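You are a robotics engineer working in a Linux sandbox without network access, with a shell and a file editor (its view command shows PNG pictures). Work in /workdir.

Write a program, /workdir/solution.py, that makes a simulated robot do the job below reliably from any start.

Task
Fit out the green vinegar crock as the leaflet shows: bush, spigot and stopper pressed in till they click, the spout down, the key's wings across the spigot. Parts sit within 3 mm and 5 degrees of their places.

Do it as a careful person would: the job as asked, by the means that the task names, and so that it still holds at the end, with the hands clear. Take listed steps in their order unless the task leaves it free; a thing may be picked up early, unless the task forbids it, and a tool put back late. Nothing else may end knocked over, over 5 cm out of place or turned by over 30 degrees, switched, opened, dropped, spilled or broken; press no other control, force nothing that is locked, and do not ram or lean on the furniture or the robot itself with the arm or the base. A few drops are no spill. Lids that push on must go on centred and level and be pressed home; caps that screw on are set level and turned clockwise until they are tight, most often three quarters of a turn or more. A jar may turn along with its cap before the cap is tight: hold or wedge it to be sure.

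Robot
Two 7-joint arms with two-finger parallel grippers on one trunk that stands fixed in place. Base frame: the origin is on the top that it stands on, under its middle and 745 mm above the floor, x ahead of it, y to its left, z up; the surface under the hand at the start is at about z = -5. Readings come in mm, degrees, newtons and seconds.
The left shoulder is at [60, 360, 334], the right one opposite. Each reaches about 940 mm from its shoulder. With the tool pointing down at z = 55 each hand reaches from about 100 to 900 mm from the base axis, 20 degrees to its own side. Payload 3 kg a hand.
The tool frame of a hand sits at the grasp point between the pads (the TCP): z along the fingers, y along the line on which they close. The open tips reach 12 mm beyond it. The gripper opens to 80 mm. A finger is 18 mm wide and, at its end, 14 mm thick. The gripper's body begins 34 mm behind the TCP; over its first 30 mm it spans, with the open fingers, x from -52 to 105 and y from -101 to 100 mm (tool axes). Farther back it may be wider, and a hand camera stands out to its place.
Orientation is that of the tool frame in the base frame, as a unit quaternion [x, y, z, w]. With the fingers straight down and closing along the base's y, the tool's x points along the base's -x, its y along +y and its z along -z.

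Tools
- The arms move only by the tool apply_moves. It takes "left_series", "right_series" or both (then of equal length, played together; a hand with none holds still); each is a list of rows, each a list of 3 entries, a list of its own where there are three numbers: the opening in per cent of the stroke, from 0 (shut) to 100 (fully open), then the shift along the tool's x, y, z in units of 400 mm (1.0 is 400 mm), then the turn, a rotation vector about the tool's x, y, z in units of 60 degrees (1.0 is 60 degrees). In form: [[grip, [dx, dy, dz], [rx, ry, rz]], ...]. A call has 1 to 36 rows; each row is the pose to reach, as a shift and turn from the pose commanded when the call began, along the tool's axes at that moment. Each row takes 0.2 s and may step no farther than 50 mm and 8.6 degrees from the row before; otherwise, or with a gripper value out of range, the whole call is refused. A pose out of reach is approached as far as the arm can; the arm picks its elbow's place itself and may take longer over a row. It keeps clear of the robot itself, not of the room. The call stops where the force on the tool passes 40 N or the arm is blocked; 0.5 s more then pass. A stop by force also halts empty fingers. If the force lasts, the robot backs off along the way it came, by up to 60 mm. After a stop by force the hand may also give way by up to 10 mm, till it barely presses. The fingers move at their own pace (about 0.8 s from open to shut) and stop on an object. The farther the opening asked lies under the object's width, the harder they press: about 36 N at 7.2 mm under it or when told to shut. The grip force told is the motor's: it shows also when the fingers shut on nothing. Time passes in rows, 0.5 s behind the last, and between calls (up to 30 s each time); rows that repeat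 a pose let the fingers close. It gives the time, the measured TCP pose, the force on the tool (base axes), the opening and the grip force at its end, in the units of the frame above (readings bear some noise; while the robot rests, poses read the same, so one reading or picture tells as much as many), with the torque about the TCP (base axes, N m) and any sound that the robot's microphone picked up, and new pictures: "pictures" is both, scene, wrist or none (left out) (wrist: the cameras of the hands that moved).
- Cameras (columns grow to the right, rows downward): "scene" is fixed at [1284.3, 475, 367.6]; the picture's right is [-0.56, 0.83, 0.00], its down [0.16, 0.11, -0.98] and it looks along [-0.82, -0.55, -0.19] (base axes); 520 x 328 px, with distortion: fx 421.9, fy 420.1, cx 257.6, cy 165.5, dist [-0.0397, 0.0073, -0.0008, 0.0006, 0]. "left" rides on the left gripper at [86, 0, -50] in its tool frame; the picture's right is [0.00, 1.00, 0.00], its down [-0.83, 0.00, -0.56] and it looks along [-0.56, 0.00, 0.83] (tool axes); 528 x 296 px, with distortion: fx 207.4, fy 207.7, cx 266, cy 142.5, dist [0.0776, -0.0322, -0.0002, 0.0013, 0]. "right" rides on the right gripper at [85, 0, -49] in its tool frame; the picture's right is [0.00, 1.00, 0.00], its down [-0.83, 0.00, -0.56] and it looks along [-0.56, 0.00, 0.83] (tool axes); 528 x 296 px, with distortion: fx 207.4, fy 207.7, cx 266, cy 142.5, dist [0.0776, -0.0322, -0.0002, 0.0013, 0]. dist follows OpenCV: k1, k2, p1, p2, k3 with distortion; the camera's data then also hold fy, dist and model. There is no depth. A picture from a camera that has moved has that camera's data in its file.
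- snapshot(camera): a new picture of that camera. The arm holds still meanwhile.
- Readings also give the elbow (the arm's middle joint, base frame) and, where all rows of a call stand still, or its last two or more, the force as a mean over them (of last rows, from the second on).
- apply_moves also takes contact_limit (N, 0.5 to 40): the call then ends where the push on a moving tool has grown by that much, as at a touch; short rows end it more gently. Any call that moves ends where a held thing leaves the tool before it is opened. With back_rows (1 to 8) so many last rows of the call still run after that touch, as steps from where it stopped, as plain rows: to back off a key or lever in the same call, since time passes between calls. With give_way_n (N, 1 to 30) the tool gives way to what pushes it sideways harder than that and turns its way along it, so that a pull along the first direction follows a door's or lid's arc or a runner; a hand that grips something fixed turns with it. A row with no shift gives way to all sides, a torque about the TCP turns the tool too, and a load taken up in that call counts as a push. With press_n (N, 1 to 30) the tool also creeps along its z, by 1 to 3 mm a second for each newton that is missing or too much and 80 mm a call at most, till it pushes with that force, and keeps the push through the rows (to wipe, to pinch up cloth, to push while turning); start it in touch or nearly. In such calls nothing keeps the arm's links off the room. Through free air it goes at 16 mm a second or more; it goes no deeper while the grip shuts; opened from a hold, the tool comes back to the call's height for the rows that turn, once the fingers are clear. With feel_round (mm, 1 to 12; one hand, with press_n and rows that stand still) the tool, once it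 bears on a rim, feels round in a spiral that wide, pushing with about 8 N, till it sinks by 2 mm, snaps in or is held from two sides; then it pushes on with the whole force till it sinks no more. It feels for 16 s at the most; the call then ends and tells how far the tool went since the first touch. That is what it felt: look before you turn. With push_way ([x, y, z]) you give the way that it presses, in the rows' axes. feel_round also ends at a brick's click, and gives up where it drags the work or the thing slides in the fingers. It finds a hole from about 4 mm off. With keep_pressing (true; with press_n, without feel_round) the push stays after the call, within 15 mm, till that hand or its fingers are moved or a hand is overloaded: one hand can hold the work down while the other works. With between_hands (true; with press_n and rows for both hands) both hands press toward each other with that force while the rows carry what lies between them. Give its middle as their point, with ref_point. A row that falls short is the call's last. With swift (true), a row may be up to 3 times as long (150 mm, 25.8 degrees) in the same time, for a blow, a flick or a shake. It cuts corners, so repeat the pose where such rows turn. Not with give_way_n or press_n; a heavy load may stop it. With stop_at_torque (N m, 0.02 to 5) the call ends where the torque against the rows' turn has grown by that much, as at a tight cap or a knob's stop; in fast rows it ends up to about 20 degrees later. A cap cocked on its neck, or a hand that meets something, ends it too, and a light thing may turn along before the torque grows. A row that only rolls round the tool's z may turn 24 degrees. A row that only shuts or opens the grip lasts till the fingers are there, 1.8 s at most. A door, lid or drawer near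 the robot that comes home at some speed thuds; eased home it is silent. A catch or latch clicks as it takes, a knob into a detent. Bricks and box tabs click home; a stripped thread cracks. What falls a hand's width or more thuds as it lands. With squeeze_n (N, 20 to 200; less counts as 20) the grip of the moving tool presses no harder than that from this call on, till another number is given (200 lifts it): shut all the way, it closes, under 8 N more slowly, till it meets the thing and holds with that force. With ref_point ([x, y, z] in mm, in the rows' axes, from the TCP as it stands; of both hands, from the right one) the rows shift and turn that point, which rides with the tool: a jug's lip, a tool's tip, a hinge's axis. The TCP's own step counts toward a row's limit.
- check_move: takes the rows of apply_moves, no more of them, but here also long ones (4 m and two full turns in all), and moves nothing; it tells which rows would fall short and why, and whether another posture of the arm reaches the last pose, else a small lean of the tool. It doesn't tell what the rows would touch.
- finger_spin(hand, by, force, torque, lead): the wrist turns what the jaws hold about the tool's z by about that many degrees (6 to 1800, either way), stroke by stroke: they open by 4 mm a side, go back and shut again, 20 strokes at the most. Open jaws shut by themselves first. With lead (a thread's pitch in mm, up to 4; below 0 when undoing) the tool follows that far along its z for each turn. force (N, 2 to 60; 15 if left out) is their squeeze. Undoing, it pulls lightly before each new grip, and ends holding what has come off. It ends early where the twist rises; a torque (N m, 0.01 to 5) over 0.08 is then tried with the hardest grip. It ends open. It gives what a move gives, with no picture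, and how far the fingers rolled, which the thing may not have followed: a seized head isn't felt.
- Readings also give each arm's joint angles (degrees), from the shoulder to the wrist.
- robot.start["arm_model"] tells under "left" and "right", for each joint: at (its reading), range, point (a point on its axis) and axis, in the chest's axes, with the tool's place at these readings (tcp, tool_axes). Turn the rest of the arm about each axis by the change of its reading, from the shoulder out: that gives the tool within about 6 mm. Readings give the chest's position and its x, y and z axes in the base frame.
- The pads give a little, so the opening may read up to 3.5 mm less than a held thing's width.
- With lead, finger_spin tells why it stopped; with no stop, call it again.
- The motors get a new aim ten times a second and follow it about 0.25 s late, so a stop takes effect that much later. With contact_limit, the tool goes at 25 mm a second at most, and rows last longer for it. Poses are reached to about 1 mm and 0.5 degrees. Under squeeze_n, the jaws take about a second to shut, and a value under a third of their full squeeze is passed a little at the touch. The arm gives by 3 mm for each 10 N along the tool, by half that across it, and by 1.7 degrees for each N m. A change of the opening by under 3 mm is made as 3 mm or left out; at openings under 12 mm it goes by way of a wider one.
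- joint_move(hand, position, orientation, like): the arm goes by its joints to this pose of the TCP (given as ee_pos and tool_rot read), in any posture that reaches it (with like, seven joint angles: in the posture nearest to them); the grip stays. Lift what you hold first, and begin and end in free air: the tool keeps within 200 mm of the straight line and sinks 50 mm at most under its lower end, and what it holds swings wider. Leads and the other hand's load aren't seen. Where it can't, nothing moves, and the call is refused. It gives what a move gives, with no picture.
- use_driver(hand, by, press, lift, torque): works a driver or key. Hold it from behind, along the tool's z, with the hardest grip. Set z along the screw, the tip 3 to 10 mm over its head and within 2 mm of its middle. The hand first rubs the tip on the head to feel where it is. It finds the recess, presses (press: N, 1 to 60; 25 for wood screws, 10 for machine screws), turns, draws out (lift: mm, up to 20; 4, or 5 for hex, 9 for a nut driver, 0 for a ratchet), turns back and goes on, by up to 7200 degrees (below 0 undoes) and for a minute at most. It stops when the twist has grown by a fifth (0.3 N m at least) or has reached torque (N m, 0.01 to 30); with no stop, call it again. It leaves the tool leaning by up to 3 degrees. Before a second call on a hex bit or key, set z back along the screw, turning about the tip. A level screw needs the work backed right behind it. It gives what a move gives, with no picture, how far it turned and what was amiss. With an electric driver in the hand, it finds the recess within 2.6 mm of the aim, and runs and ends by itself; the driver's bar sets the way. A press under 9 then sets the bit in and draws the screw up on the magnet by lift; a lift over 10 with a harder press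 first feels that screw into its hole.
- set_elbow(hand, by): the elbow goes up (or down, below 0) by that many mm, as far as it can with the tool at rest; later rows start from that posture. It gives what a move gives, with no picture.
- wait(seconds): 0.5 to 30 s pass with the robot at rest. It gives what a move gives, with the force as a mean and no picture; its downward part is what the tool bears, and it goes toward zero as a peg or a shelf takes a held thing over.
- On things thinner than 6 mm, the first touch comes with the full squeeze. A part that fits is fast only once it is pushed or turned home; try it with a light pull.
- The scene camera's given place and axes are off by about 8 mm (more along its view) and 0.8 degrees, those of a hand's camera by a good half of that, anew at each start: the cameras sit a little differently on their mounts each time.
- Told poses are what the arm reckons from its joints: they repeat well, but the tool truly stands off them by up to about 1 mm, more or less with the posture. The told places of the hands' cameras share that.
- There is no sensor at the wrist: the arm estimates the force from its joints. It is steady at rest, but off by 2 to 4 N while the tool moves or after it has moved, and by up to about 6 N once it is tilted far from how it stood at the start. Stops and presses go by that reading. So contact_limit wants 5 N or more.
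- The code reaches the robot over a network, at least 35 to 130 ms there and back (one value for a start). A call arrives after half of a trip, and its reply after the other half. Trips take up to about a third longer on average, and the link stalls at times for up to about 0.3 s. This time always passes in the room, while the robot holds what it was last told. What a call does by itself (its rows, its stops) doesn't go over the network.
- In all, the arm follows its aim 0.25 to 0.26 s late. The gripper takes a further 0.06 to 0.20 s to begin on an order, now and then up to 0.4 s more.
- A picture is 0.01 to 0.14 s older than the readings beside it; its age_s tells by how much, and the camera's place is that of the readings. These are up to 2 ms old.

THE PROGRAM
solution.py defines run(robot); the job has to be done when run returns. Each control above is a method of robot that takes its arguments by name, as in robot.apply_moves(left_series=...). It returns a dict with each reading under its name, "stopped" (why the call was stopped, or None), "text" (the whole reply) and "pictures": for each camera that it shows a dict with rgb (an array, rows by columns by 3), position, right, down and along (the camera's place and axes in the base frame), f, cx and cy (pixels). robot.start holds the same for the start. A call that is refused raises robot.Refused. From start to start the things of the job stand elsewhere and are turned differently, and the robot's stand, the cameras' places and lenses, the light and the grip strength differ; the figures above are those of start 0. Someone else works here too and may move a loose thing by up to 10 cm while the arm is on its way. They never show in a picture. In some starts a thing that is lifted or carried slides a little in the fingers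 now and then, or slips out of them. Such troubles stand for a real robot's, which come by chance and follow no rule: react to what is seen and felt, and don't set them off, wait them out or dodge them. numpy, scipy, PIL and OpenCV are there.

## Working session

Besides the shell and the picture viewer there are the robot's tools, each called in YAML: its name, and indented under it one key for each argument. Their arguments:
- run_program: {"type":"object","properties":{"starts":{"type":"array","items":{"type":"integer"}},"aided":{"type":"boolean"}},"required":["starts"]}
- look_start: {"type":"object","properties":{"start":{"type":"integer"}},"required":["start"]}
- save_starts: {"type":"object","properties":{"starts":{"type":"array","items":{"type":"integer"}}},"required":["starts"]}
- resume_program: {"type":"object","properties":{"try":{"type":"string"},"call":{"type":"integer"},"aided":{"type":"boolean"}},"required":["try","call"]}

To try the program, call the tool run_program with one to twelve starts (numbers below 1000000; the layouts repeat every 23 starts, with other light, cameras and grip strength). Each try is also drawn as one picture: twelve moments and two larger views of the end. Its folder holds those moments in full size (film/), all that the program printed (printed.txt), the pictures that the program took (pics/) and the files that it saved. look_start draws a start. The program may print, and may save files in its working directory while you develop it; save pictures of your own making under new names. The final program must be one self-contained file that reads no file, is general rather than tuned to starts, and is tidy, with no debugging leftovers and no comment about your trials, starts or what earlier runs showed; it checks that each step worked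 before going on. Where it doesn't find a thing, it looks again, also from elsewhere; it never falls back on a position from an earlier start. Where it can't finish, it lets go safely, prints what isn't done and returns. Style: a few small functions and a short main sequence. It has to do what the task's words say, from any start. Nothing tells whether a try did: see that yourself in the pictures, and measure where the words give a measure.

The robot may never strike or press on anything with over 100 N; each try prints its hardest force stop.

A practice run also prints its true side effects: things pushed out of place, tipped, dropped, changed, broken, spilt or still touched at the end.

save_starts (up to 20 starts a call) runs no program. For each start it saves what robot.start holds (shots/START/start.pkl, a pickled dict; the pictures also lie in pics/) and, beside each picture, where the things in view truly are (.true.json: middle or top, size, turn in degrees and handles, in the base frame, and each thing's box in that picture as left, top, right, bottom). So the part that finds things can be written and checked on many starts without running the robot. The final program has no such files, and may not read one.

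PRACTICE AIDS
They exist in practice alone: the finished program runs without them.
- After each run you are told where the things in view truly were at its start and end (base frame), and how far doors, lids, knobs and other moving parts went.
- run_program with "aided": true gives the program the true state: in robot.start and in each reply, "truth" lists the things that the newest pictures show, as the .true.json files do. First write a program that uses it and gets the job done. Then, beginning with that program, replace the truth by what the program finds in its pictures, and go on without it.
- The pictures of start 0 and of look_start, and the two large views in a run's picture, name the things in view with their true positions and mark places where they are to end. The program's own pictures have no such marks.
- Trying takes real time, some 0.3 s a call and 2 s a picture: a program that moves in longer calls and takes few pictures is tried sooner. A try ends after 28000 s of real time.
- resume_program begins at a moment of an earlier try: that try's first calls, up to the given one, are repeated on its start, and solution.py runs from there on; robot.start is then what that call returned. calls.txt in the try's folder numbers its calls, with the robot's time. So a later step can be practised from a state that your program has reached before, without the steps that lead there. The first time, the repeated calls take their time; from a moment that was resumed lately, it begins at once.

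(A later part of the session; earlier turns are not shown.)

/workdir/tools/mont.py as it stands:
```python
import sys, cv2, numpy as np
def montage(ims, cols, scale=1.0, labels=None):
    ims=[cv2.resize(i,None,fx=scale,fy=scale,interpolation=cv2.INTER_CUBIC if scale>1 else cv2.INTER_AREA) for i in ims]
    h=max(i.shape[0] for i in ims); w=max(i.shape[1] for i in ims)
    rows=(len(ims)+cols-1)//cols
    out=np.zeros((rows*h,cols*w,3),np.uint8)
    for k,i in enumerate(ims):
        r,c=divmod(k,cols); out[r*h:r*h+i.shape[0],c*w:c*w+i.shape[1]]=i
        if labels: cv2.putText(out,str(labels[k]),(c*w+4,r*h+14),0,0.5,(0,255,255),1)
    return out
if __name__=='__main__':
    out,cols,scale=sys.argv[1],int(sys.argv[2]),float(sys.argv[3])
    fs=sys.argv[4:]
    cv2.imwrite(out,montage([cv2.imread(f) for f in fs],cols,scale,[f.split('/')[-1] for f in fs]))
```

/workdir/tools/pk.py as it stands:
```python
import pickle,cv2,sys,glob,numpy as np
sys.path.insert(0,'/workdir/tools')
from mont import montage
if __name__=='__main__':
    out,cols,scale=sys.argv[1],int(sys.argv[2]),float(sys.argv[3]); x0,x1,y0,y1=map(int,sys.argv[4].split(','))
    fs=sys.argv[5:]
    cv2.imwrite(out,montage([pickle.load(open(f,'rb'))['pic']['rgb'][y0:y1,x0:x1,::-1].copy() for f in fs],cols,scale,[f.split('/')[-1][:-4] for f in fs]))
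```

run_program:
  starts: [0,3]
  aided: true

```text
start 0: the program ran to its end; ended at 294 s after 157 calls; force stops 0; side effects: crock key is still touched; picture: runs/017_start0/film.png
truly, at the start (base frame, mm): spigot key middle [576.0, 303.0, 29.0], turned 93.0 degrees; round wooden grate middle [306.0, -332.0, 33.0], turned 91.0 degrees; stoneware lid middle [466.0, 279.0, 27.0], turned -28.0 degrees; filling cup middle [474.0, -417.0, 39.0], turned -120.0 degrees; cork bush middle [518.0, -313.0, 29.0], turned 81.0 degrees; boxwood spigot middle [591.0, 90.0, 35.0], turned 81.0 degrees; knobbed stopper middle [367.0, 80.0, 25.0], turned 140.0 degrees; stoneware crock middle [433.0, -98.0, 112.0], turned 81.0 degrees; leaflet middle [223.0, 199.0, 127.0], turned 78.0 degrees
truly, at the end (base frame, mm): spigot key middle [565.0, -119.0, 113.0], turned 82.0 degrees; round wooden grate middle [306.0, -332.0, 33.0], turned 91.0 degrees; stoneware lid middle [466.0, 278.0, 27.0], turned -28.0 degrees; filling cup middle [474.0, -417.0, 39.0], turned -120.0 degrees; cork bush middle [520.0, -112.0, 86.0], turned 81.0 degrees; boxwood spigot middle [557.0, -118.0, 83.0], turned 81.0 degrees; knobbed stopper middle [367.0, 79.0, 25.0], turned 140.0 degrees; stoneware crock middle [433.0, -98.0, 112.0], turned 81.0 degrees; crock parts board middle [493.0, -108.0, 17.0], turned 81.0 degrees; brown carton back bottom flap middle [528.0, -37.0, -215.0], turned to 0.0 degrees (shut 90.0, open 0.0); brown carton front bottom flap middle [505.0, -185.0, -224.0], turned to 0.0 degrees (shut 90.0, open 0.0); brown carton left bottom flap middle [496.0, -219.0, -217.0], turned to 0.0 degrees (shut 90.0, open 0.0)
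truly, parts that move: brown carton left bottom flap turns from 90 (shut) to 0 (open) degrees: 0 at the start, 0 to 0 on the way, 0 at the end; brown carton front bottom flap turns from 90 (shut) to 0 (open) degrees: 0 at the start, 0 to 0 on the way, 0 at the end; brown carton back bottom flap turns from 90 (shut) to 0 (open) degrees: 0 at the start, 0 to 0 on the way, 0 at the end
Traceback (most recent call last):
  File "solution.py", line 1010, in run
    try: _run(_spy)
         ~~~~^^^^^^
  File "solution.py", line 959, in run
    insert(pick(part, arms))
    ~~~~~~^^^^^^^^^^^^^^^^^^
  File "solution.py", line 930, in insert
    push_in(arm, aim(arm, turn))
    ~~~~~~~^^^^^^^^^^^^^^^^^^^^^
  File "solution.py", line 910, in push_in
    raise Trouble(f"the {part.name} did not go home")
<run_path>.Trouble: the key did not go home

start 3: the program ran to its end; ended at 347 s after 188 calls; force stops 0; side effects: crock grate is still touched; picture: runs/017_start3/film.png
truly, at the start (base frame, mm): spigot key middle [631.0, 295.0, 27.0], turned 114.0 degrees; round wooden grate middle [326.0, -362.0, 31.0], turned 0.0 degrees; stoneware lid middle [493.0, 315.0, 25.0], turned -11.0 degrees; filling cup middle [417.0, -389.0, 37.0], turned -79.0 degrees; cork bush middle [561.0, -264.0, 27.0], turned 83.0 degrees; boxwood spigot middle [622.0, 141.0, 34.0], turned 83.0 degrees; knobbed stopper middle [420.0, 180.0, 24.0], turned -144.0 degrees; stoneware crock middle [470.0, -51.0, 110.0], turned 83.0 degrees; leaflet middle [229.0, 221.0, 126.0], turned 77.0 degrees
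truly, at the end (base frame, mm): spigot key middle [601.0, -72.0, 100.0], turned 81.0 degrees; round wooden grate middle [460.0, -50.0, 189.0], turned 51.0 degrees; stoneware lid middle [493.0, 315.0, 25.0], turned -11.0 degrees; filling cup middle [417.0, -389.0, 37.0], turned -79.0 degrees; cork bush middle [556.0, -65.0, 85.0], turned 81.0 degrees; boxwood spigot middle [593.0, -71.0, 82.0], turned 81.0 degrees; knobbed stopper middle [420.0, 180.0, 24.0], turned -144.0 degrees; stoneware crock middle [469.0, -51.0, 110.0], turned 81.0 degrees; crock parts board middle [530.0, -59.0, 16.0], turned 83.0 degrees; leaflet middle [229.0, 221.0, 126.0], turned 77.0 degrees; brown carton back bottom flap middle [563.0, 13.0, -216.0], turned to 0.0 degrees (shut 90.0, open 0.0); brown carton front bottom flap middle [544.0, -136.0, -225.0], turned to 0.0 degrees (shut 90.0, open 0.0)
truly, parts that move: brown carton left bottom flap turns from 90 (shut) to 0 (open) degrees: 0 at the start, 0 to 0 on the way, 0 at the end; brown carton front bottom flap turns from 90 (shut) to 0 (open) degrees: 0 at the start, 0 to 0 on the way, 0 at the end; brown carton back bottom flap turns from 90 (shut) to 0 (open) degrees: 0 at the start, 0 to 0 on the way, 0 at the end; brown carton right bottom flap turns from 90 (shut) to 0 (open) degrees: -0 at the start, -0 to -0 on the way, -0 at the end
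Traceback (most recent call last):
  File "solution.py", line 1010, in run
    try: _run(_spy)
         ~~~~^^^^^^
  File "solution.py", line 959, in run
    insert(pick(part, arms))
    ~~~~~~^^^^^^^^^^^^^^^^^^
  File "solution.py", line 930, in insert
    push_in(arm, aim(arm, turn))
    ~~~~~~~^^^^^^^^^^^^^^^^^^^^^
  File "solution.py", line 910, in push_in
    raise Trouble(f"the {part.name} did not go home")
<run_path>.Trouble: the grate did not go home
```

```bash
cd /workdir && for r in 017_start0; do echo RUN $r; ./lg $r '^#|heard|LIMIT|reach|feel' | sed -n '/== bush/,$p' | grep -vE 'travel|find |survey|hover|track|held aim|rim |in hand|after' | sed -E 's/ w=[^ ]* q=\[[^]]*\]//'; done
```

```text
RUN 017_start0
# ===== bush
# plan bush 219.18 right 40.0
# near bush err [ 0.6 -0.5 0.8] yaw 0.1 tilt 90
# held closed [ 0.02 0.11 -0.34] [-0.03 -1.2 0.03] 0.88
# aim crock err [-0.7 -0.7 0.8] yaw 0.3 tilt 90 0.68 [-0.2 -0.69 -0. ]
# before bush err [ 0. -0.6 1.4] yaw 0.4 tilt 91
# short [1.1 0.11 0. ] [-1.93 2.03 0.7 ]
# press 22 2.3 7
62 right {} t=129.6 p=[536.3, -115.6, 89.5] F=[12.3, 0.7, -3.5] heard: snap
# press 33 18.37 5
# short [-0.15 -0.28 0.4 ] [12.05 2.54 -3.5 ]
# press 2 -2.3 3
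# press 0 -2.4 4
# nominal bush err [-0.4 -1.1 0.8] yaw 0.3 tilt 90
# seated [-0.03 0. 0.44] [0.1 0.05 0. ] 0.9
# ===== spigot
# plan spigot 207.9 right 65.0
# near spigot err [ 1.2 -0.3 1.4] yaw -0.2 tilt 90
# held closed [2.16 0. 0.46] [ 0. 1.65 -0.13] 0.58
# aim bush err [ 2.2 -0.8 0.8] yaw 0.3 tilt 90 0.76 [ 2.57 0.32 -0. ]
# before spigot err [ 1.1 -0.3 1.2] yaw 0.3 tilt 89
# short [ 0.4 -0.36 0. ] [-0.05 1. -1. ]
# press 22 0.7 8
115 right {} t=227.9 p=[567.5, -119.9, 91.2] F=[19.0, -1.4, -4.4] heard: snap
# press 33 12.42 7
# short [-1.29 -1.22 1.5 ] [18.99 1.47 -4.4 ]
# press 2 -0.77 4
# press 0 -1.0 4
# nominal spigot err [ 1. -0.1 1.4] yaw 0.3 tilt 90
# seated [ 0.19 0.17 -0.08] [-0.03 -0.03 -0.13] 0.78
# ===== key
# plan key 83.75 left 5.0
# near key err [ 2. -0.6 0.8] yaw -0.2 tilt 0
# held closed [-1.01 0.16 1.48] [-0.01 0.63 0.12] 0.79
# aim spigot err [ 0.3 -0.1 1.4] yaw 0.5 tilt 90 0.75 [-0.76 0.01 -0. ]
# before key err [ 1.4 -0.7 1.2] yaw -0.4 tilt 1
# short [ 0.36 -0.17 15.9 ] [ 1.07 0.97 -5.6 ]
# short [ 0.61 -0.53 14.8 ] [ 0.23 -0.17 -0.8 ]
# short [ 0.4 -0.46 14. ] [ 0.12 1.23 -0.9 ]
# short [ 0.4 -0.46 13.5 ] [ 0.78 1.53 -0.7 ]
# press 7 2.5 2
# short [ 0.42 -0.56 13.1 ] [0.04 1.73 2.3 ]
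# press 2 -1.2 1
```

```bash
cd /workdir && ./lg 017_start3 '^#|heard|LIMIT|reach|feel' | sed -n '/== key/,$p' | grep -vE 'travel|find |survey|hover|track|rim |in hand|after'; ./lg 017_start3 . | tail -14 | grep -v '#'; ./lg 017_start0 . | grep -B3 'before key'; python3 tools/pk.py v/a.png 2 1.2 0,528,0,296 $(ls runs/017_start0/*.pkl | awk -F_ '{print $NF, $0}' | sort | tail -2 | cut -d' ' -f2) $(ls runs/017_start3/*.pkl | awk -F_ '{print $NF, $0}' | sort | tail -2 | cut -d' ' -f2)
```

```text
# ===== key
# plan key 87.78 left 5.0
# near key err [0.1 0.7 1.1] yaw 1.3 tilt 0
# held closed [-0.67 0.22 0.48] [0.04 0.99 0.05] 0.73
# held aim [ 0.12 0.26 -0.2 ] [-0.01 1.38 0.24] 0.63
# held aim [-0.63 0.1 -0.51] [ 0.03 -1. -0.07] 0.69
# aim spigot err [-0.4 0.6 0.7] yaw -0.1 tilt 90 0.7 [-0.59 -1.85 0. ]
# before key err [1. 0.3 0.5] yaw -0.2 tilt 0
# short [ 0.33 -0.39 5.4 ] [ 0.92 -0.66 -1.3 ]
# short [ 0.28 -0.71 1.5 ] [ 0.34 -0.86 7.4 ]
# press 7 1.2 0
# short [ 0.28 -0.71 1.5 ] [ 0.34 -0.86 7.4 ]
# press 2 -1.8 2
# nominal key err [ 0.1 -0.4 -0.9] yaw -0.1 tilt 0
# seated [0.02 0.2 2.67] [-0.03 -0.01 0.04] 0.74
# ===== grate
# plan grate 185.35 right 20.0
# near grate err [-0. -0.5 1.1] tilt 0
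# held closed [ 0.38 0.14 -0.14] [0.02 1.54 0. ] 0.59
# held aim [ 0.52 -0.12 -0.09] [0.16 1.38 0.05] 0.52
# held aim [ 0.29 0.11 -0.07] [ 0.2 -1.69 0.08] 0.46
# aim crock err [-1.9 -0.5 1.1] yaw -0.1 tilt 90 0.75 [-1.16 -0.37 -0. ]
# before grate err [0.8 0.2 0.9] tilt 0
# short [ 0.65 -0.13 5.9 ] [-0.16 0.99 0. ]
# short [ 0.75 -0.11 5.9 ] [-0.72 0.69 0.7 ]
# short [ 0.64 -0.03 5.9 ] [-0.13 0.79 -0.2 ]
# short [ 0.73 -0.01 5.8 ] [-0.02 1.41 0. ]
# press 14 1.1 5
# short [0.8 0.2 5.8] [-1.79 -0.19 12.9 ]
# press 2 -1.8 5
179 right {} t=336.5 p=[461.7, -49.9, 208.5] F=[-1.4, 0.2, 3.6] w=15.1/41.6 q=[-3, 16, 41, 119, -5, 68, 21] 
180 right {} t=337.7 p=[461.7, -49.8, 208.5] F=[-1.7, -0.3, 5.6] w=15.1/41.4 q=[-3, 16, 41, 119, -5, 68, 21] 
181 right {} t=338.9 p=[461.7, -49.8, 208.5] F=[-0.9, 0.8, 10.0] w=15.1/41.3 q=[-3, 16, 41, 119, -5, 68, 21] 
182 right {} t=340.1 p=[461.7, -49.8, 208.5] F=[-1.0, 0.9, 10.2] w=15.1/40.8 q=[-3, 16, 41, 119, -5, 68, 21] 
183 right {} t=341.3 p=[461.7, -49.8, 208.5] F=[-1.8, 0.1, 12.9] w=15.1/40.8 q=[-3, 16, 41, 119, -5, 68, 21] 
184 right {} t=342.5 p=[461.7, -49.8, 208.5] F=[0.0, 1.5, 7.2] w=15.1/41.3 q=[-3, 16, 41, 119, -5, 68, 21] 
185 right {} t=343.7 p=[461.7, -49.8, 208.5] F=[1.0, 2.2, 4.6] w=15.1/41.5 q=[-3, 16, 41, 119, -5, 68, 21] 
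186 right {} t=344.9 p=[461.7, -49.8, 208.5] F=[0.9, 2.2, 4.6] w=15.1/41.0 q=[-3, 16, 41, 119, -5, 68, 21] 
187 right {} t=346.1 p=[461.7, -49.9, 208.5] F=[0.9, 2.2, 4.6] w=15.1/40.6 q=[-3, 16, 41, 119, -5, 68, 21] 
188 right {} t=347.3 p=[461.8, -49.8, 208.5] F=[-1.0, 0.6, 3.8] w=15.1/40.8 q=[-3, 16, 41, 119, -5, 68, 21] 
148 left {} t=283.6 p=[565.8, -119.4, 143.0] F=[0.9, 1.9, -1.7] w=38.0/35.8 q=[19, 45, 30, 86, -21, 60, -134] 
149 left {} t=284.6 p=[565.7, -119.6, 144.3] F=[1.1, -0.4, -2.2] w=38.0/36.2 q=[19, 45, 31, 86, -21, 59, -134] 
150 snapshot left {camera: left} 
# before key err [ 1.4 -0.7 1.2] yaw -0.4 tilt 1
```

View /workdir/v/a.png

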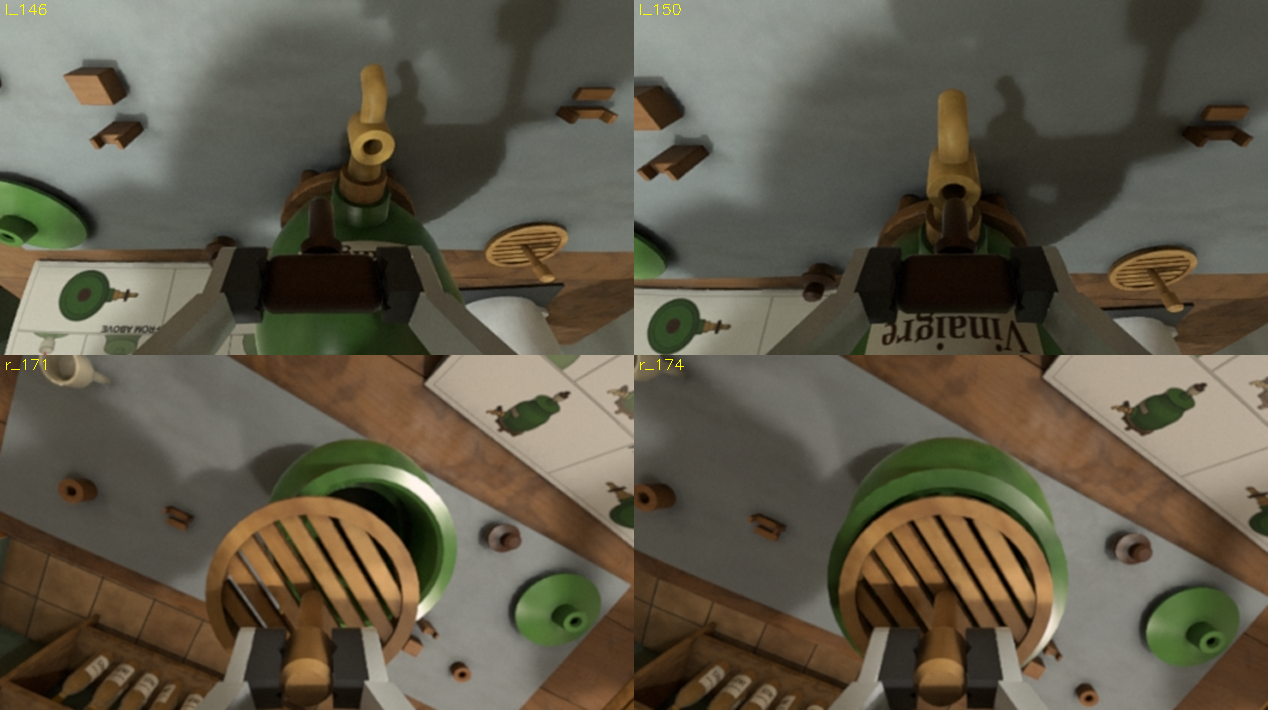

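```bash
cd /workdir && wc -l src/*.py && cat mk.sh && cat src/a_geom.py src/b_models.py
```

```text
  128 src/a_geom.py
   84 src/b_models.py
  144 src/c_view.py
  108 src/d_find.py
  229 src/e_arm.py
  270 src/f_task.py
   15 src/y_truth.py
   33 src/z_dbg.py
 1011 total
#!/bin/bash
cd /workdir; cat src/a_geom.py src/b_models.py src/c_view.py src/d_find.py src/e_arm.py src/f_task.py src/y_truth.py "$@" src/z_dbg.py > solution.py; python3 -m py_compile solution.py
"""Fit out the vinegar crock: bush, spigot, key, grate, lid, filling cup and stopper, in the leaflet's order.

Every thing has a solid model. Its pose is found by fitting the model's edges to the pictures of the hand
cameras. Lengths are in mm, angles in degrees, poses are 4 x 4 matrices.
"""
import heapq
import itertools
from dataclasses import dataclass
from functools import cached_property

import cv2
import numpy as np
from numpy.linalg import inv, norm
from scipy.optimize import least_squares
from scipy.spatial import cKDTree
from scipy.spatial.transform import Rotation


# ---------------------------------------------------------------- poses

def pose(x=0.0, y=0.0, z=0.0, roll=0.0, pitch=0.0, yaw=0.0):
    return frame(Rotation.from_euler("xyz", [roll, pitch, yaw], degrees=True).as_matrix(), [x, y, z])


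def frame(axes, origin):
    result = np.eye(4)
    result[:3, :3], result[:3, 3] = axes, origin
    return result


def apply(at, points):
    return np.asarray(points, float) @ at[:3, :3].T + at[:3, 3]


def turn_between(a, b):
    """The rotation vector from a to b, in a's axes."""
    return Rotation.from_matrix(a[:3, :3].T @ b[:3, :3]).as_rotvec(degrees=True)


def gap(a, b):
    return norm(a[:3, 3] - b[:3, 3])


def heading(vector):
    return np.degrees(np.arctan2(vector[1], vector[0]))


def angle(a, b):
    return np.degrees(np.arccos(np.clip(np.dot(a, b), -1, 1)))


def unit(vectors):
    return vectors / np.maximum(norm(vectors, axis=-1, keepdims=True), 1e-9)


def blend(a, b, share):
    turn = Rotation.from_rotvec(share * turn_between(a, b), degrees=True).as_matrix()
    return frame(a[:3, :3] @ turn, a[:3, 3] + share * (b[:3, 3] - a[:3, 3]))


# ---------------------------------------------------------------- solid models

WHOLE = (0, 0, 0, np.inf)


class Solid:
    """A profile of (radius, height) corners, listed anticlockwise, swept round the z axis of `at`.

    With `slab`, the section is a rectangle that is so many times as long in x as in y. With `stretch`, the halves of
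    the round section are drawn apart by that much each way along y.
    """

    def __init__(self, profile, at=pose(), slab=None, stretch=0):
        self.at, self.slab, self.stretch = at, slab, stretch
        profile = np.array(profile, float)
        self.low = profile[:, 1].min() - 1
        cells = np.round((profile - [0, self.low]) * 4).astype(np.int32)
        self.mask = cv2.fillPoly(np.zeros(cells.max(0)[::-1] + 3, np.uint8), [cells], 1)
        if slab:
            section = np.array([[slab, 1], [-slab, 1], [-slab, -1], [slab, -1]])
        else:
            turns = np.radians(np.arange(3.75, 360, 7.5) if profile[:, 0].max() > 14 else np.arange(7.5, 360, 15))
            section = np.c_[np.cos(turns), np.sin(turns)]
        drawn = np.sign(section) * [0, stretch]
        rings = apply(at, [np.c_[r * section + drawn, np.full(len(section), z)] for r, z in profile])
        above, beside = np.roll(rings, -1, 0), np.roll(rings, -1, 1)
        faces = unit(np.cross(np.roll(above, -1, 1) - rings, above - beside))
        faces[profile[:, 0] + np.roll(profile[:, 0], -1) == 0] = 0
        spacing = max(2, norm(np.ptp(rings, axis=(0, 1))) / 30)
        edges = []
        for ends, others in ((beside, np.roll(faces, 1, 0)), (above, np.roll(faces, 1, 1))):
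            for a, b, one, other in zip(*(v.reshape(-1, 3) for v in (rings, ends, faces, others))):
                if norm(b - a) > 0.1 and norm(one) > 0.5 and norm(other) > 0.5 and one @ other < 0.99999:
                    count = max(1, round(norm(b - a) / spacing))
                    edges += [(a + (b - a) * (i + 0.5) / count, unit(b - a), one, other) for i in range(count)]
        self.edges, self.bands = np.array(edges), np.concatenate([rings, above], 1)

    def contains(self, points):
        x, y, z = np.moveaxis(apply(inv(self.at), points), -1, 0)
        y = np.maximum(abs(y) - self.stretch, 0)
        radius = np.maximum(abs(x) / self.slab, y) if self.slab else np.hypot(x, y)
        rows = np.clip(np.round((z - self.low) * 4), 0, self.mask.shape[0] - 1).astype(int)
        return self.mask[rows, np.minimum(np.round(radius * 4), self.mask.shape[1] - 1).astype(int)] > 0


def hidden(points, eye, bodies):
    """Which points lie behind one of the (model, pose) bodies, seen from the eye."""
    rays = points[:, None] + unit(eye - points)[:, None] * np.geomspace(1.5, 190, 30)[:, None]
    result = np.zeros(len(points), bool)
    for model, at in bodies:
        local = apply(inv(at), rays)
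        for solid in model:
            result |= solid.contains(local).any(1)
    return result


def outline(model, at, eye, others=(), focus=WHOLE):
    """Points and directions of the silhouettes and creases that the eye sees, within the sphere `focus`."""
    points, along, one, other = np.concatenate([solid.edges for solid in model]).transpose(1, 0, 2)
    to_eye = apply(inv(at), eye) - points
    sees_one, sees_other = (one * to_eye).sum(1) > 0, (other * to_eye).sum(1) > 0
    keep = np.flatnonzero((sees_one != sees_other) | (sees_one & ((one * other).sum(1) < 0.8)))
    keep = keep[norm(points[keep] - focus[:3], axis=1) < focus[3]]
    lifted = apply(at, points[keep] + 0.4 * unit(one[keep] + other[keep]))
    keep = keep[~hidden(lifted, eye, [(model, at), *others])]
    return points[keep], along[keep]


@dataclass(eq=False)
class Thing:
    """Something in the workplace; `at` is its pose while that is known."""
    name: str
    tint: tuple
    model: list
    turns: tuple = (0,)         # turns about its z axis that leave it looking the same
    at: np.ndarray = None

    @cached_property
    def cloud(self):
        return np.concatenate([solid.edges[:, 0] for solid in self.model])


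@dataclass(eq=False)
class Part(Thing):
    """A thing that goes into its host along its own -z."""
    host: Thing = None
    seat: np.ndarray = None     # its place, in the host's frame
    depth: float = 0            # how far it goes in
    snaps: bool = False
    handle: tuple = None        # where the fingers take it
    width: float = 0            # its width there
    mouth: tuple = WHOLE        # the sphere of the host that is looked at to aim it
    fitted: bool = False


# Tints as log(red / green) and log(blue / green), taken from the board's.
GREY, GREEN, CREAM = (0, 0), (-0.3, -0.58), (0.1, -0.16)
CORK, BOXWOOD, OAK, ROSEWOOD = (0.25, -0.36), (0.25, -0.51), (0.3, -0.45), (0.29, -0.18)
ROUND = tuple(range(0, 360, 30))
BOARD = Thing("board", GREY, [
    Solid([(0, -12), (450, -12), (450, 0), (0, 0)], slab=170 / 450),
    Solid([(6, 0), (14, 0), (14, 18), (6, 18)], pose(70, 300)),
    Solid([(6, 0), (16, 0), (16, 18), (6, 18)], pose(80, -330)),
    Solid([(0, 0), (17, 0), (17, 21), (0, 21)], pose(49, -200), slab=0.25),
    Solid([(0, 0), (11, 0), (11, 33), (0, 33)], pose(31, 210), slab=0.45),
    Solid([(0, 0), (11, 0), (11, 19), (0, 19)], pose(75, 210), slab=0.9)])
CROCK = Thing("crock", GREEN, [
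    Solid([(0, 36), (56, 36), (71.6, 60), (80, 90), (81, 120), (79.3, 145), (69, 165), (58.3, 185), (60, 210),
           (51.8, 210), (49.3, 207), (49.3, 152), (42, 152), (42, 140), (0, 140)]),
    Solid([(13.4, 70), (23.8, 70), (20, 97), (15, 97), (13.4, 95)], pose(z=80, pitch=90))])
BUSH = Part("bush", CORK, [
    Solid([(7.2, -18), (12.2, -18), (13, -16.5), (13, 0), (16.2, 0), (15.6, 16), (8.8, 16), (7.2, 14)])],
    ROUND, host=CROCK, seat=pose(97, 0, 80, pitch=90), depth=18, snaps=True, handle=(0, 0, 13), width=32,
    mouth=(97, 0, 80, 34))
SPIGOT = Part("spigot", BOXWOOD, [
    Solid([(0, -26), (6, -26), (7, -24.5), (7, 0), (11, 0), (9.3, 20), (6.9, 20), (6.9, 54), (0, 58)]),
    Solid([(0, -13), (12.4, -13), (12.4, 14), (6.9, 14), (5.4, 12), (5.4, -10), (0, -10)],
          pose(z=29, pitch=-90)),
    Solid([(0, -6), (5, -4), (6.9, 0), (6.6, 13.5), (0, 13.5)], pose(4, 0, 56, pitch=71))],
    host=BUSH, seat=pose(z=16), depth=26, snaps=True, handle=(0, 0, 29), width=25)
KEY = Part("key", ROSEWOOD, [
    Solid([(0, 0), (3.7, 0), (4.7, 1.5), (4.7, 22.2), (8, 22.2), (8, 23.4), (0, 27)]),
    Solid([(0, 26.7), (2.5, 26.8), (3.8, 27.6), (4.6, 28.9), (4.6, 41.7), (3.8, 43), (2.5, 43.8), (0, 43.9)],
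          stretch=14.1)],
    (0, 180), host=SPIGOT, seat=pose(9, 0, 29, pitch=-90), depth=23, handle=(0, 0, 35), width=38)
GRATE = Part("grate", OAK, [
    Solid([(0, 0), (47, 0), (48.2, 1.5), (48.2, 7.5), (6.5, 7.5), (6.5, 28), (8.4, 32), (8.4, 52), (0, 52)])],
    ROUND, host=CROCK, seat=pose(z=152), depth=58, handle=(0, 0, 42), width=16, mouth=(0, 0, 210, 66))
LID = Part("lid", GREEN, [
    Solid([(5.8, 10), (43, 10), (43, 0), (48, 0), (48, 10), (60.5, 10), (61, 14), (17.6, 25.5), (16, 40),
           (8.2, 40), (5.8, 38)])],
    ROUND, host=CROCK, seat=pose(z=200), depth=10, handle=(0, 0, 33.5), width=34, mouth=(0, 0, 210, 66))
CUP = Part("cup", CREAM, [
    Solid([(0, 0), (4.5, 0), (5.5, 1.5), (5.5, 24), (19.5, 44.6), (21.1, 64), (18.1, 64), (16.7, 62),
           (16.7, 47), (0, 47)])],
    ROUND, host=LID, seat=pose(z=16), depth=24, handle=(0, 0, 55), width=41)
STOPPER = Part("stopper", ROSEWOOD, [
    Solid([(0, 0), (15, 0), (16.2, 1.5), (16.2, 14), (20.8, 14), (20.8, 17.5), (10, 21.5), (11, 33.5),
           (6, 37), (0, 37)])],
    ROUND, host=CUP, seat=pose(z=50), depth=14, snaps=True, handle=(0, 0, 30.5), width=21)
PARTS = [BUSH, SPIGOT, KEY, GRATE, LID, CUP, STOPPER]

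# The hand in the tool's frame: a pad's outline and a finger's hulls (y from the jaw's face), and covering spheres.
PAD = [(9, -1.2, 9.3), (9, 9.4, 9.4), (9, 9.5, -5.3), (-9, 8.6, -5.2), (-9, 0, -5.3)]
FINGER = [[(10.5, -1.5, 11), (10.5, 16, 11), (10.5, -1.5, -7), (10.5, 17, -7)],
          [(12, 7, -6), (12, 17, -6), (12, 5, -40), (12, 34, -40)]]
HAND = np.array([(x, y, z, 12) for x in (-20, 20) for y in range(-90, 91, 30) for z in (-46, -88)]
                + [(-40, 0, -46, 12), (-40, 0, -88, 12), (86, 0, -54, 21), (55, 0, -75, 18)]
                + [(0, 0, z, 56) for z in (-140, -200, -260)], float)
DOWN = pose(roll=180)
```

```bash
cd /workdir && cat src/c_view.py src/d_find.py
```

```text
# ---------------------------------------------------------------- seeing

class View:
    """One picture of a hand camera, with the camera's pose corrected by its mount."""

    def __init__(self, picture, tool, opening, mount=pose(), load=None, hold=None):
        axes = Rotation.from_matrix(np.column_stack([picture[k] for k in ("right", "down", "along")])).as_matrix()
        self.at = frame(axes, picture["position"]) @ mount
        self.eye, self.tool, self.opening, self.lens = self.at[:3, 3], tool, opening, picture
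        rgb = cv2.GaussianBlur(np.asarray(picture["rgb"], np.float32), (0, 0), 0.6)
        self.contrast = rgb @ np.float32([[0.33, 1.5, 1], [0.33, -1.5, 1], [0.33, 0, -2]])
        self.light = cv2.GaussianBlur(rgb.mean(2), (0, 0), 3) + 15
        self.tint = np.log(rgb + 6) @ np.float32([[1, 0], [-1, -1], [0, 1]])
        self.likenesses = {}
        self.clear = np.pad(np.ones(np.subtract(rgb.shape[:2], 6), np.uint8), 3)
        for side, piece in itertools.product((1, -1), FINGER):
            corners = [(x * edge, side * (opening / 2 + y), z) for x, y, z in piece for edge in (1, -1)]
            cv2.fillConvexPoly(self.clear, cv2.convexHull(np.int32(self.project(apply(tool, corners)))), 0)
        for solid in load.model if load else []:
            for band in self.project(apply(tool @ hold, solid.bands)):
                hull = cv2.convexHull(np.int32(band))
                cv2.polylines(cv2.fillConvexPoly(self.clear, hull, 0), [hull], True, 0, 7)

    def project(self, points):
        x, y, z = np.moveaxis(apply(inv(self.at), points), -1, 0)
        x, y = x / np.maximum(z, 1), y / np.maximum(z, 1)
        k1, k2, p1, p2, k3 = self.lens["dist"]
        r = np.minimum(x * x + y * y, 2.2)
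        scale = 1 + r * (k1 + r * (k2 + r * k3)) + np.clip(2 * (p1 * y + p2 * x), -0.1, 0.1)
        return np.stack([(x * scale + p2 * r) * self.lens["f"] + self.lens["cx"],
                         (y * scale + p1 * r) * self.lens["fy"] + self.lens["cy"]], -1)

    def bodies(self, but):
        """The models and poses of what else may stand in the way."""
        return [(thing.model, thing.at) for thing in (CROCK, *PARTS) if thing is not but and thing.at is not None]

    def likeness(self, tint):
        """How well each pixel matches the tint, from 0 to 1. The board serves as a grey card."""
        if tint not in self.likenesses:
            grey = np.exp(-(norm(self.tint - (-0.03, -0.08), axis=2) / 0.14) ** 4) * self.clear
            if tint == GREY:
                return grey
            card = self.project(apply(BOARD.at, np.mgrid[-165:166:5, -445:446:5, 0:1].reshape(3, -1).T))[None]
            card = sample(self.tint, card)[sample(grey, card) > 0.3]
            seen = self.tint - (np.median(card, 0) if len(card) > 50 else (-0.03, -0.08))
            strength = seen @ tint / np.dot(tint, tint)
            astray = norm(seen - strength[..., None] * tint, axis=2) / (0.05 + 0.15 * norm(tint))
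            window = np.interp(strength, [0.25, 0.6, 1.5, 2], [0, 1, 1, 0])
            self.likenesses[tint] = np.float32(window * np.exp(-astray ** 2) * self.clear)
        return self.likenesses[tint]

    def shows(self, tint, point, radius):
        """Whether anything of that tint lies near the point in the picture."""
        spot = np.zeros_like(self.clear)
        size = int(radius * self.lens["f"] / norm(point - self.eye))
        cv2.circle(spot, np.int32(np.clip(self.project(point), -9999, 9999)), size, 1, -1)
        return (self.likeness(tint)[spot > 0] > 0.6).sum() > 15

    def across(self, points, along):
        """The picture's direction across each edge."""
        return unit(self.project(points + 0.2 * along) - self.project(points))[:, ::-1] * [1, -1]

    def edges_near(self, pixels, across, reach):
        """How far across each pixel the likeliest edge lies, and how clear it is (0 to 1)."""
        steps = np.arange(-reach - 1, reach + 1.1, 0.5)
        line = sample(self.contrast, pixels[:, None] + across[:, None] * steps[:, None], cv2.INTER_CUBIC)
        slope = norm(line[:, 2:] - line[:, :-2], axis=2) / sample(self.light, pixels[:, None]).clip(1)
        before, here, after = slope[:, :-2], slope[:, 1:-1], slope[:, 2:]
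        peaks = here * (here >= before) * (here > after)
        best = np.arange(len(pixels)), np.argmax(peaks * np.exp(-(steps[2:-2] / reach) ** 2), 1)
        fine = 0.25 * (after - before)[best] / np.maximum((2 * here - before - after)[best], 1e-6)
        clarity = np.clip((peaks[best] - 0.03) / 0.15, 0, 1) * sample(self.clear, pixels[:, None])[:, 0]
        return steps[2:-2][best[1]] + np.clip(fine, -0.5, 0.5), clarity


def sample(image, pixels, mode=cv2.INTER_NEAREST):
    return cv2.remap(image, np.float32(np.clip(pixels, -9, 9999)), None, mode)


def nudge(change):
    return frame(Rotation.from_rotvec(change[3:], degrees=True).as_matrix(), change[:3])


def fit_edges(sets, moved, spread, reach, start):
    """The change that best lays edges onto the pictures' edges, and the share of edges that then agree.

    `sets` holds (view, points, directions); `moved(change)` is the points' pose; `spread` is how large each
    of the six changes is likely to be.
    """
    found, seen = [], 0
    for view, points, along in sets:
        at = moved(start)
        pixels, across = view.project(apply(at, points)), view.across(apply(at, points), along @ at[:3, :3].T)
        shift, clarity = view.edges_near(pixels, across, reach)
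        seen += int(sample(view.clear, pixels[None]).sum())
        found.append((view, points, across, (pixels * across).sum(1) + shift, clarity))

    def misses(change):
        at = moved(change)
        return np.concatenate([(view.project(apply(at, points)) * across).sum(1) - aim
                               for view, points, across, aim, _ in found])

    clarity, change, spread = np.concatenate([f[-1] for f in found]), np.array(start, float), np.maximum(spread, 1e-4)
    for _ in range(3):
        miss = misses(change)
        rates = np.array([(misses(change + 0.01 * e) - miss) / 0.01 for e in np.eye(6)])
        weight = clarity / (1 + (3 * miss / reach) ** 2)
        change -= np.linalg.solve((rates * weight) @ rates.T + np.diag(spread ** -2.0),
                                  (rates * weight) @ miss + change / spread ** 2)
    return change, (clarity * (abs(misses(change)) < 0.8)).sum() / max(seen, 20)


def pad_edges(opening, size=1.0):
    """Points and directions along the outline of both pads, drawn at that size."""
    corners = (np.array(PAD) - (0, 3, 0)) * size + (0, 3 + opening / 2, 0)
    corners = np.array([corners, corners * (1, -1, 1)])
    shares, sides = np.linspace(0.2, 0.8, 8)[:, None, None, None], np.diff(corners, axis=1)
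    return (corners[:, :-1] + shares * sides).reshape(-1, 3), unit(shares * sides).reshape(-1, 3)


def find_mount(shots):
    """How the camera truly sits on the hand, from the dark pads' outline in (picture, tool, opening) shots."""
    views = [View(*shot) for shot in shots]
    hands = np.array([inv(view.at) @ view.tool for view in views])
    hand = frame(Rotation.from_matrix(hands[:, :3, :3]).mean().as_matrix(), hands[:, :3, 3].mean(0))
    for view in views:
        view.at, view.clear = pose(), np.ones_like(view.clear)

    def darker_inside(change):
        at = inv(nudge(change)) @ hand
        inner, outer = ([sample(view.contrast, view.project(apply(at, pad_edges(view.opening, size)[0]))[None])[..., 0]
                         for view in views] for size in (0.6, 1.35))
        return np.tanh(2 * np.log(np.add(outer, 6) / np.add(inner, 6))).mean()

    sets, tries = [(view, *pad_edges(view.opening)) for view in views], []
    for change in np.mgrid[-8:9:4, -8:9:4, -15:16:6, :1, :1, :1].reshape(6, -1).T:
        for reach in (8, 4, 2, 1.5):
            change, agree = fit_edges(sets, lambda c: inv(nudge(c)) @ hand, [8, 8, 8, 0, 0, 0.3], reach, change)
        tries.append((agree + darker_inside(change), change))
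    agree, change = max(tries, key=lambda t: t[0])
    note("mount", change, agree, max([0] + [a for a, c in tries if norm(c - change) > 1.5]))
    return nudge(change)


def refine(thing, at, views, spread, axes=pose(), reaches=(4, 2.5, 1.5), focus=WHOLE):
    """The thing's pose after fitting its edges, shifted and turned along these axes, and how well they agree."""
    pivot, change, agree = frame(axes[:3, :3], at[:3, 3]), np.zeros(6), 0
    spin = np.r_[0, 0, 0, at[:3, 2] @ axes[:3, :3]] * (thing.turns is ROUND)

    def moved(change):
        return pivot @ nudge(change - spin * (spin @ change)) @ inv(pivot) @ at

    for reach in reaches:
        sets = [(view, *outline(thing.model, moved(change), view.eye, view.bodies(thing), focus)) for view in views]
        if sets := [edges for edges in sets if len(edges[1])]:
            change, agree = fit_edges(sets, moved, spread, reach, change)
    return moved(change), agree


def slide(thing, at, view, radius):
    """Slide the thing level, by about the radius at most, to where its silhouette best covers its colour."""
    middle = apply(at, thing.cloud.mean(0))
    rates = (view.project(middle + np.eye(3)[:2]) - view.project(middle)).T
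    bands = [band for solid in thing.model for band in view.project(apply(at, solid.bands)).clip(-200, 700)]
    pixels = np.concatenate(bands)
    if angle(unit(middle - view.eye), view.at[:3, 2]) > 58:
        return 0, at
    border, reach = int(min(np.ptp(pixels, axis=0).mean() / 7, 12)) + 2, int(radius * norm(rates, 2))
    low = np.floor(pixels.min(0)) - border
    size = np.int32(np.ceil(pixels.max(0)) + border - low + 1)
    fine = np.zeros(3 * size[::-1], np.float32)
    for band in bands:
        cv2.fillConvexPoly(fine, cv2.convexHull(np.int32(3 * (band - low) + 1.5)), 1)
    mask = cv2.resize(fine, size, interpolation=cv2.INTER_AREA)
    around = cv2.dilate(mask, cv2.getStructuringElement(cv2.MORPH_ELLIPSE, (2 * border + 1,) * 2))
    around -= cv2.dilate(mask, np.ones((3, 3)))
    like, clear = (cv2.warpAffine(np.float32(image), np.c_[np.eye(2), reach - low], size + 2 * reach)
                   for image in (view.likeness(thing.tint), view.clear))
    scores = cv2.matchTemplate(like, mask - around * min(1, mask.sum() / around.sum()), cv2.TM_CCORR)
    scores /= np.maximum(cv2.matchTemplate(clear, mask, cv2.TM_CCORR), min(0.7 * mask.sum(), 4000))
    _, score, _, best = cv2.minMaxLoc(scores)
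    return score, pose(*np.linalg.lstsq(rates, np.subtract(best, reach))[0]) @ at


def find(thing, views, rests, spots, radius, spread):
    """The best of these resting poses near any of the spots, and how sure it is (0 to 2)."""
    room, tries = Room(thing), []
    for view, spot in itertools.product(views, spots):
        if view.shows(thing.tint, [*spot, rests[0][2, 3] + 20], 1.5 * radius + 20):
            tries += [(*slide(thing, pose(*spot) @ rest, view, radius), view) for rest in rests]
    tries = [t for t in sorted(tries, key=lambda t: -t[0]) if t[0] > 0.15 and room.has_place(thing, t[1])]
    best = None, 0
    for _, at, view in tries[:8]:
        at, agree = refine(thing, slide(thing, at, view, radius / 4)[1], [view], spread)
        best = max(best, (at, slide(thing, at, view, 0)[0] + agree), key=lambda b: b[1])
    return best


def find_board(views):
    """The board's pose, with x toward the edge that lies away from the robot."""
    rests = [pose(z=7, yaw=yaw) for yaw in range(-90, 90, 3)]
    at, _ = find(BOARD, views, rests, [(450, 0)], 350, [20, 20, 0, 0, 0, 3])
    if at is None:
        raise Trouble("the parts board is not in sight")
    at, agree = refine(BOARD, at, views, [20, 20, 5, 0, 0, 3], reaches=(12, 6, 3, 1.5))
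    note("board", agree)
    if agree < 0.3:
        raise Trouble("the parts board is not in sight")
    return at


def find_crock(views):
    spots = apply(BOARD.at, list(itertools.product((-80, 80), range(-320, 321, 160), [0])))[:, :2]
    at, sure = find(CROCK, views, [frame(BOARD.at[:3, :3], [0, 0, BOARD.at[2, 3]])], spots, 120, [9, 9, 3, 0, 0, 0])
    note("crock", sure)
    if sure < 0.9:
        raise Trouble("the crock is not in sight")
    at, _ = refine(CROCK, at, views, [5, 5, 5, 0, 0, 0])
    turned = [at @ pose(yaw=yaw) for yaw in range(0, 360, 3)]
    at = max(turned, key=lambda at: sum(slide(CROCK, at, view, 0)[0] for view in views))
    return refine(CROCK, at, views, [5, 5, 5, 0, 0, 5])[0]


def resting(part):
    """The poses in which the part is laid out, over the board's origin."""
    upright = {BUSH: pose(z=22, pitch=90), SPIGOT: pose(z=32, pitch=90)}.get(part, pose())
    yaws = [0] if part.turns is ROUND and part is not BUSH else range(0, 360, 15)
    return [pose(z=BOARD.at[2, 3], yaw=yaw) @ upright for yaw in yaws]


def find_part(part, views):
    spots = apply(BOARD.at, list(itertools.product(range(-180, 181, 90), range(-450, 451, 90), [0])))[:, :2]
    at, sure = find(part, views, resting(part), spots, 60, [5, 5, 0, 0, 0, 10])
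    note("find", part.name, sure)
    return at if sure > 0.9 else None


def track(thing, views):
    """The thing's pose in these new pictures: near where it was, or else wherever it has been moved to."""
    spread = [3, 3, 0, 0, 0, 0 if thing is CROCK else 5]
    cover, at = max((slide(thing, thing.at, view, 10) for view in views), key=lambda t: t[0])
    at, agree = max((refine(thing, start, views, spread) for start in (thing.at, at)), key=lambda t: t[1])
    note("track", thing.name, cover, agree)
    if cover > 0.25 and agree > (0.15 if thing is CROCK else 0.4):
        return at
    if thing is not CROCK:
        thing.at = None
        if (at := find_part(thing, views)) is not None:
            return at
    raise Trouble(f"the {thing.name} is no longer where it was")
```

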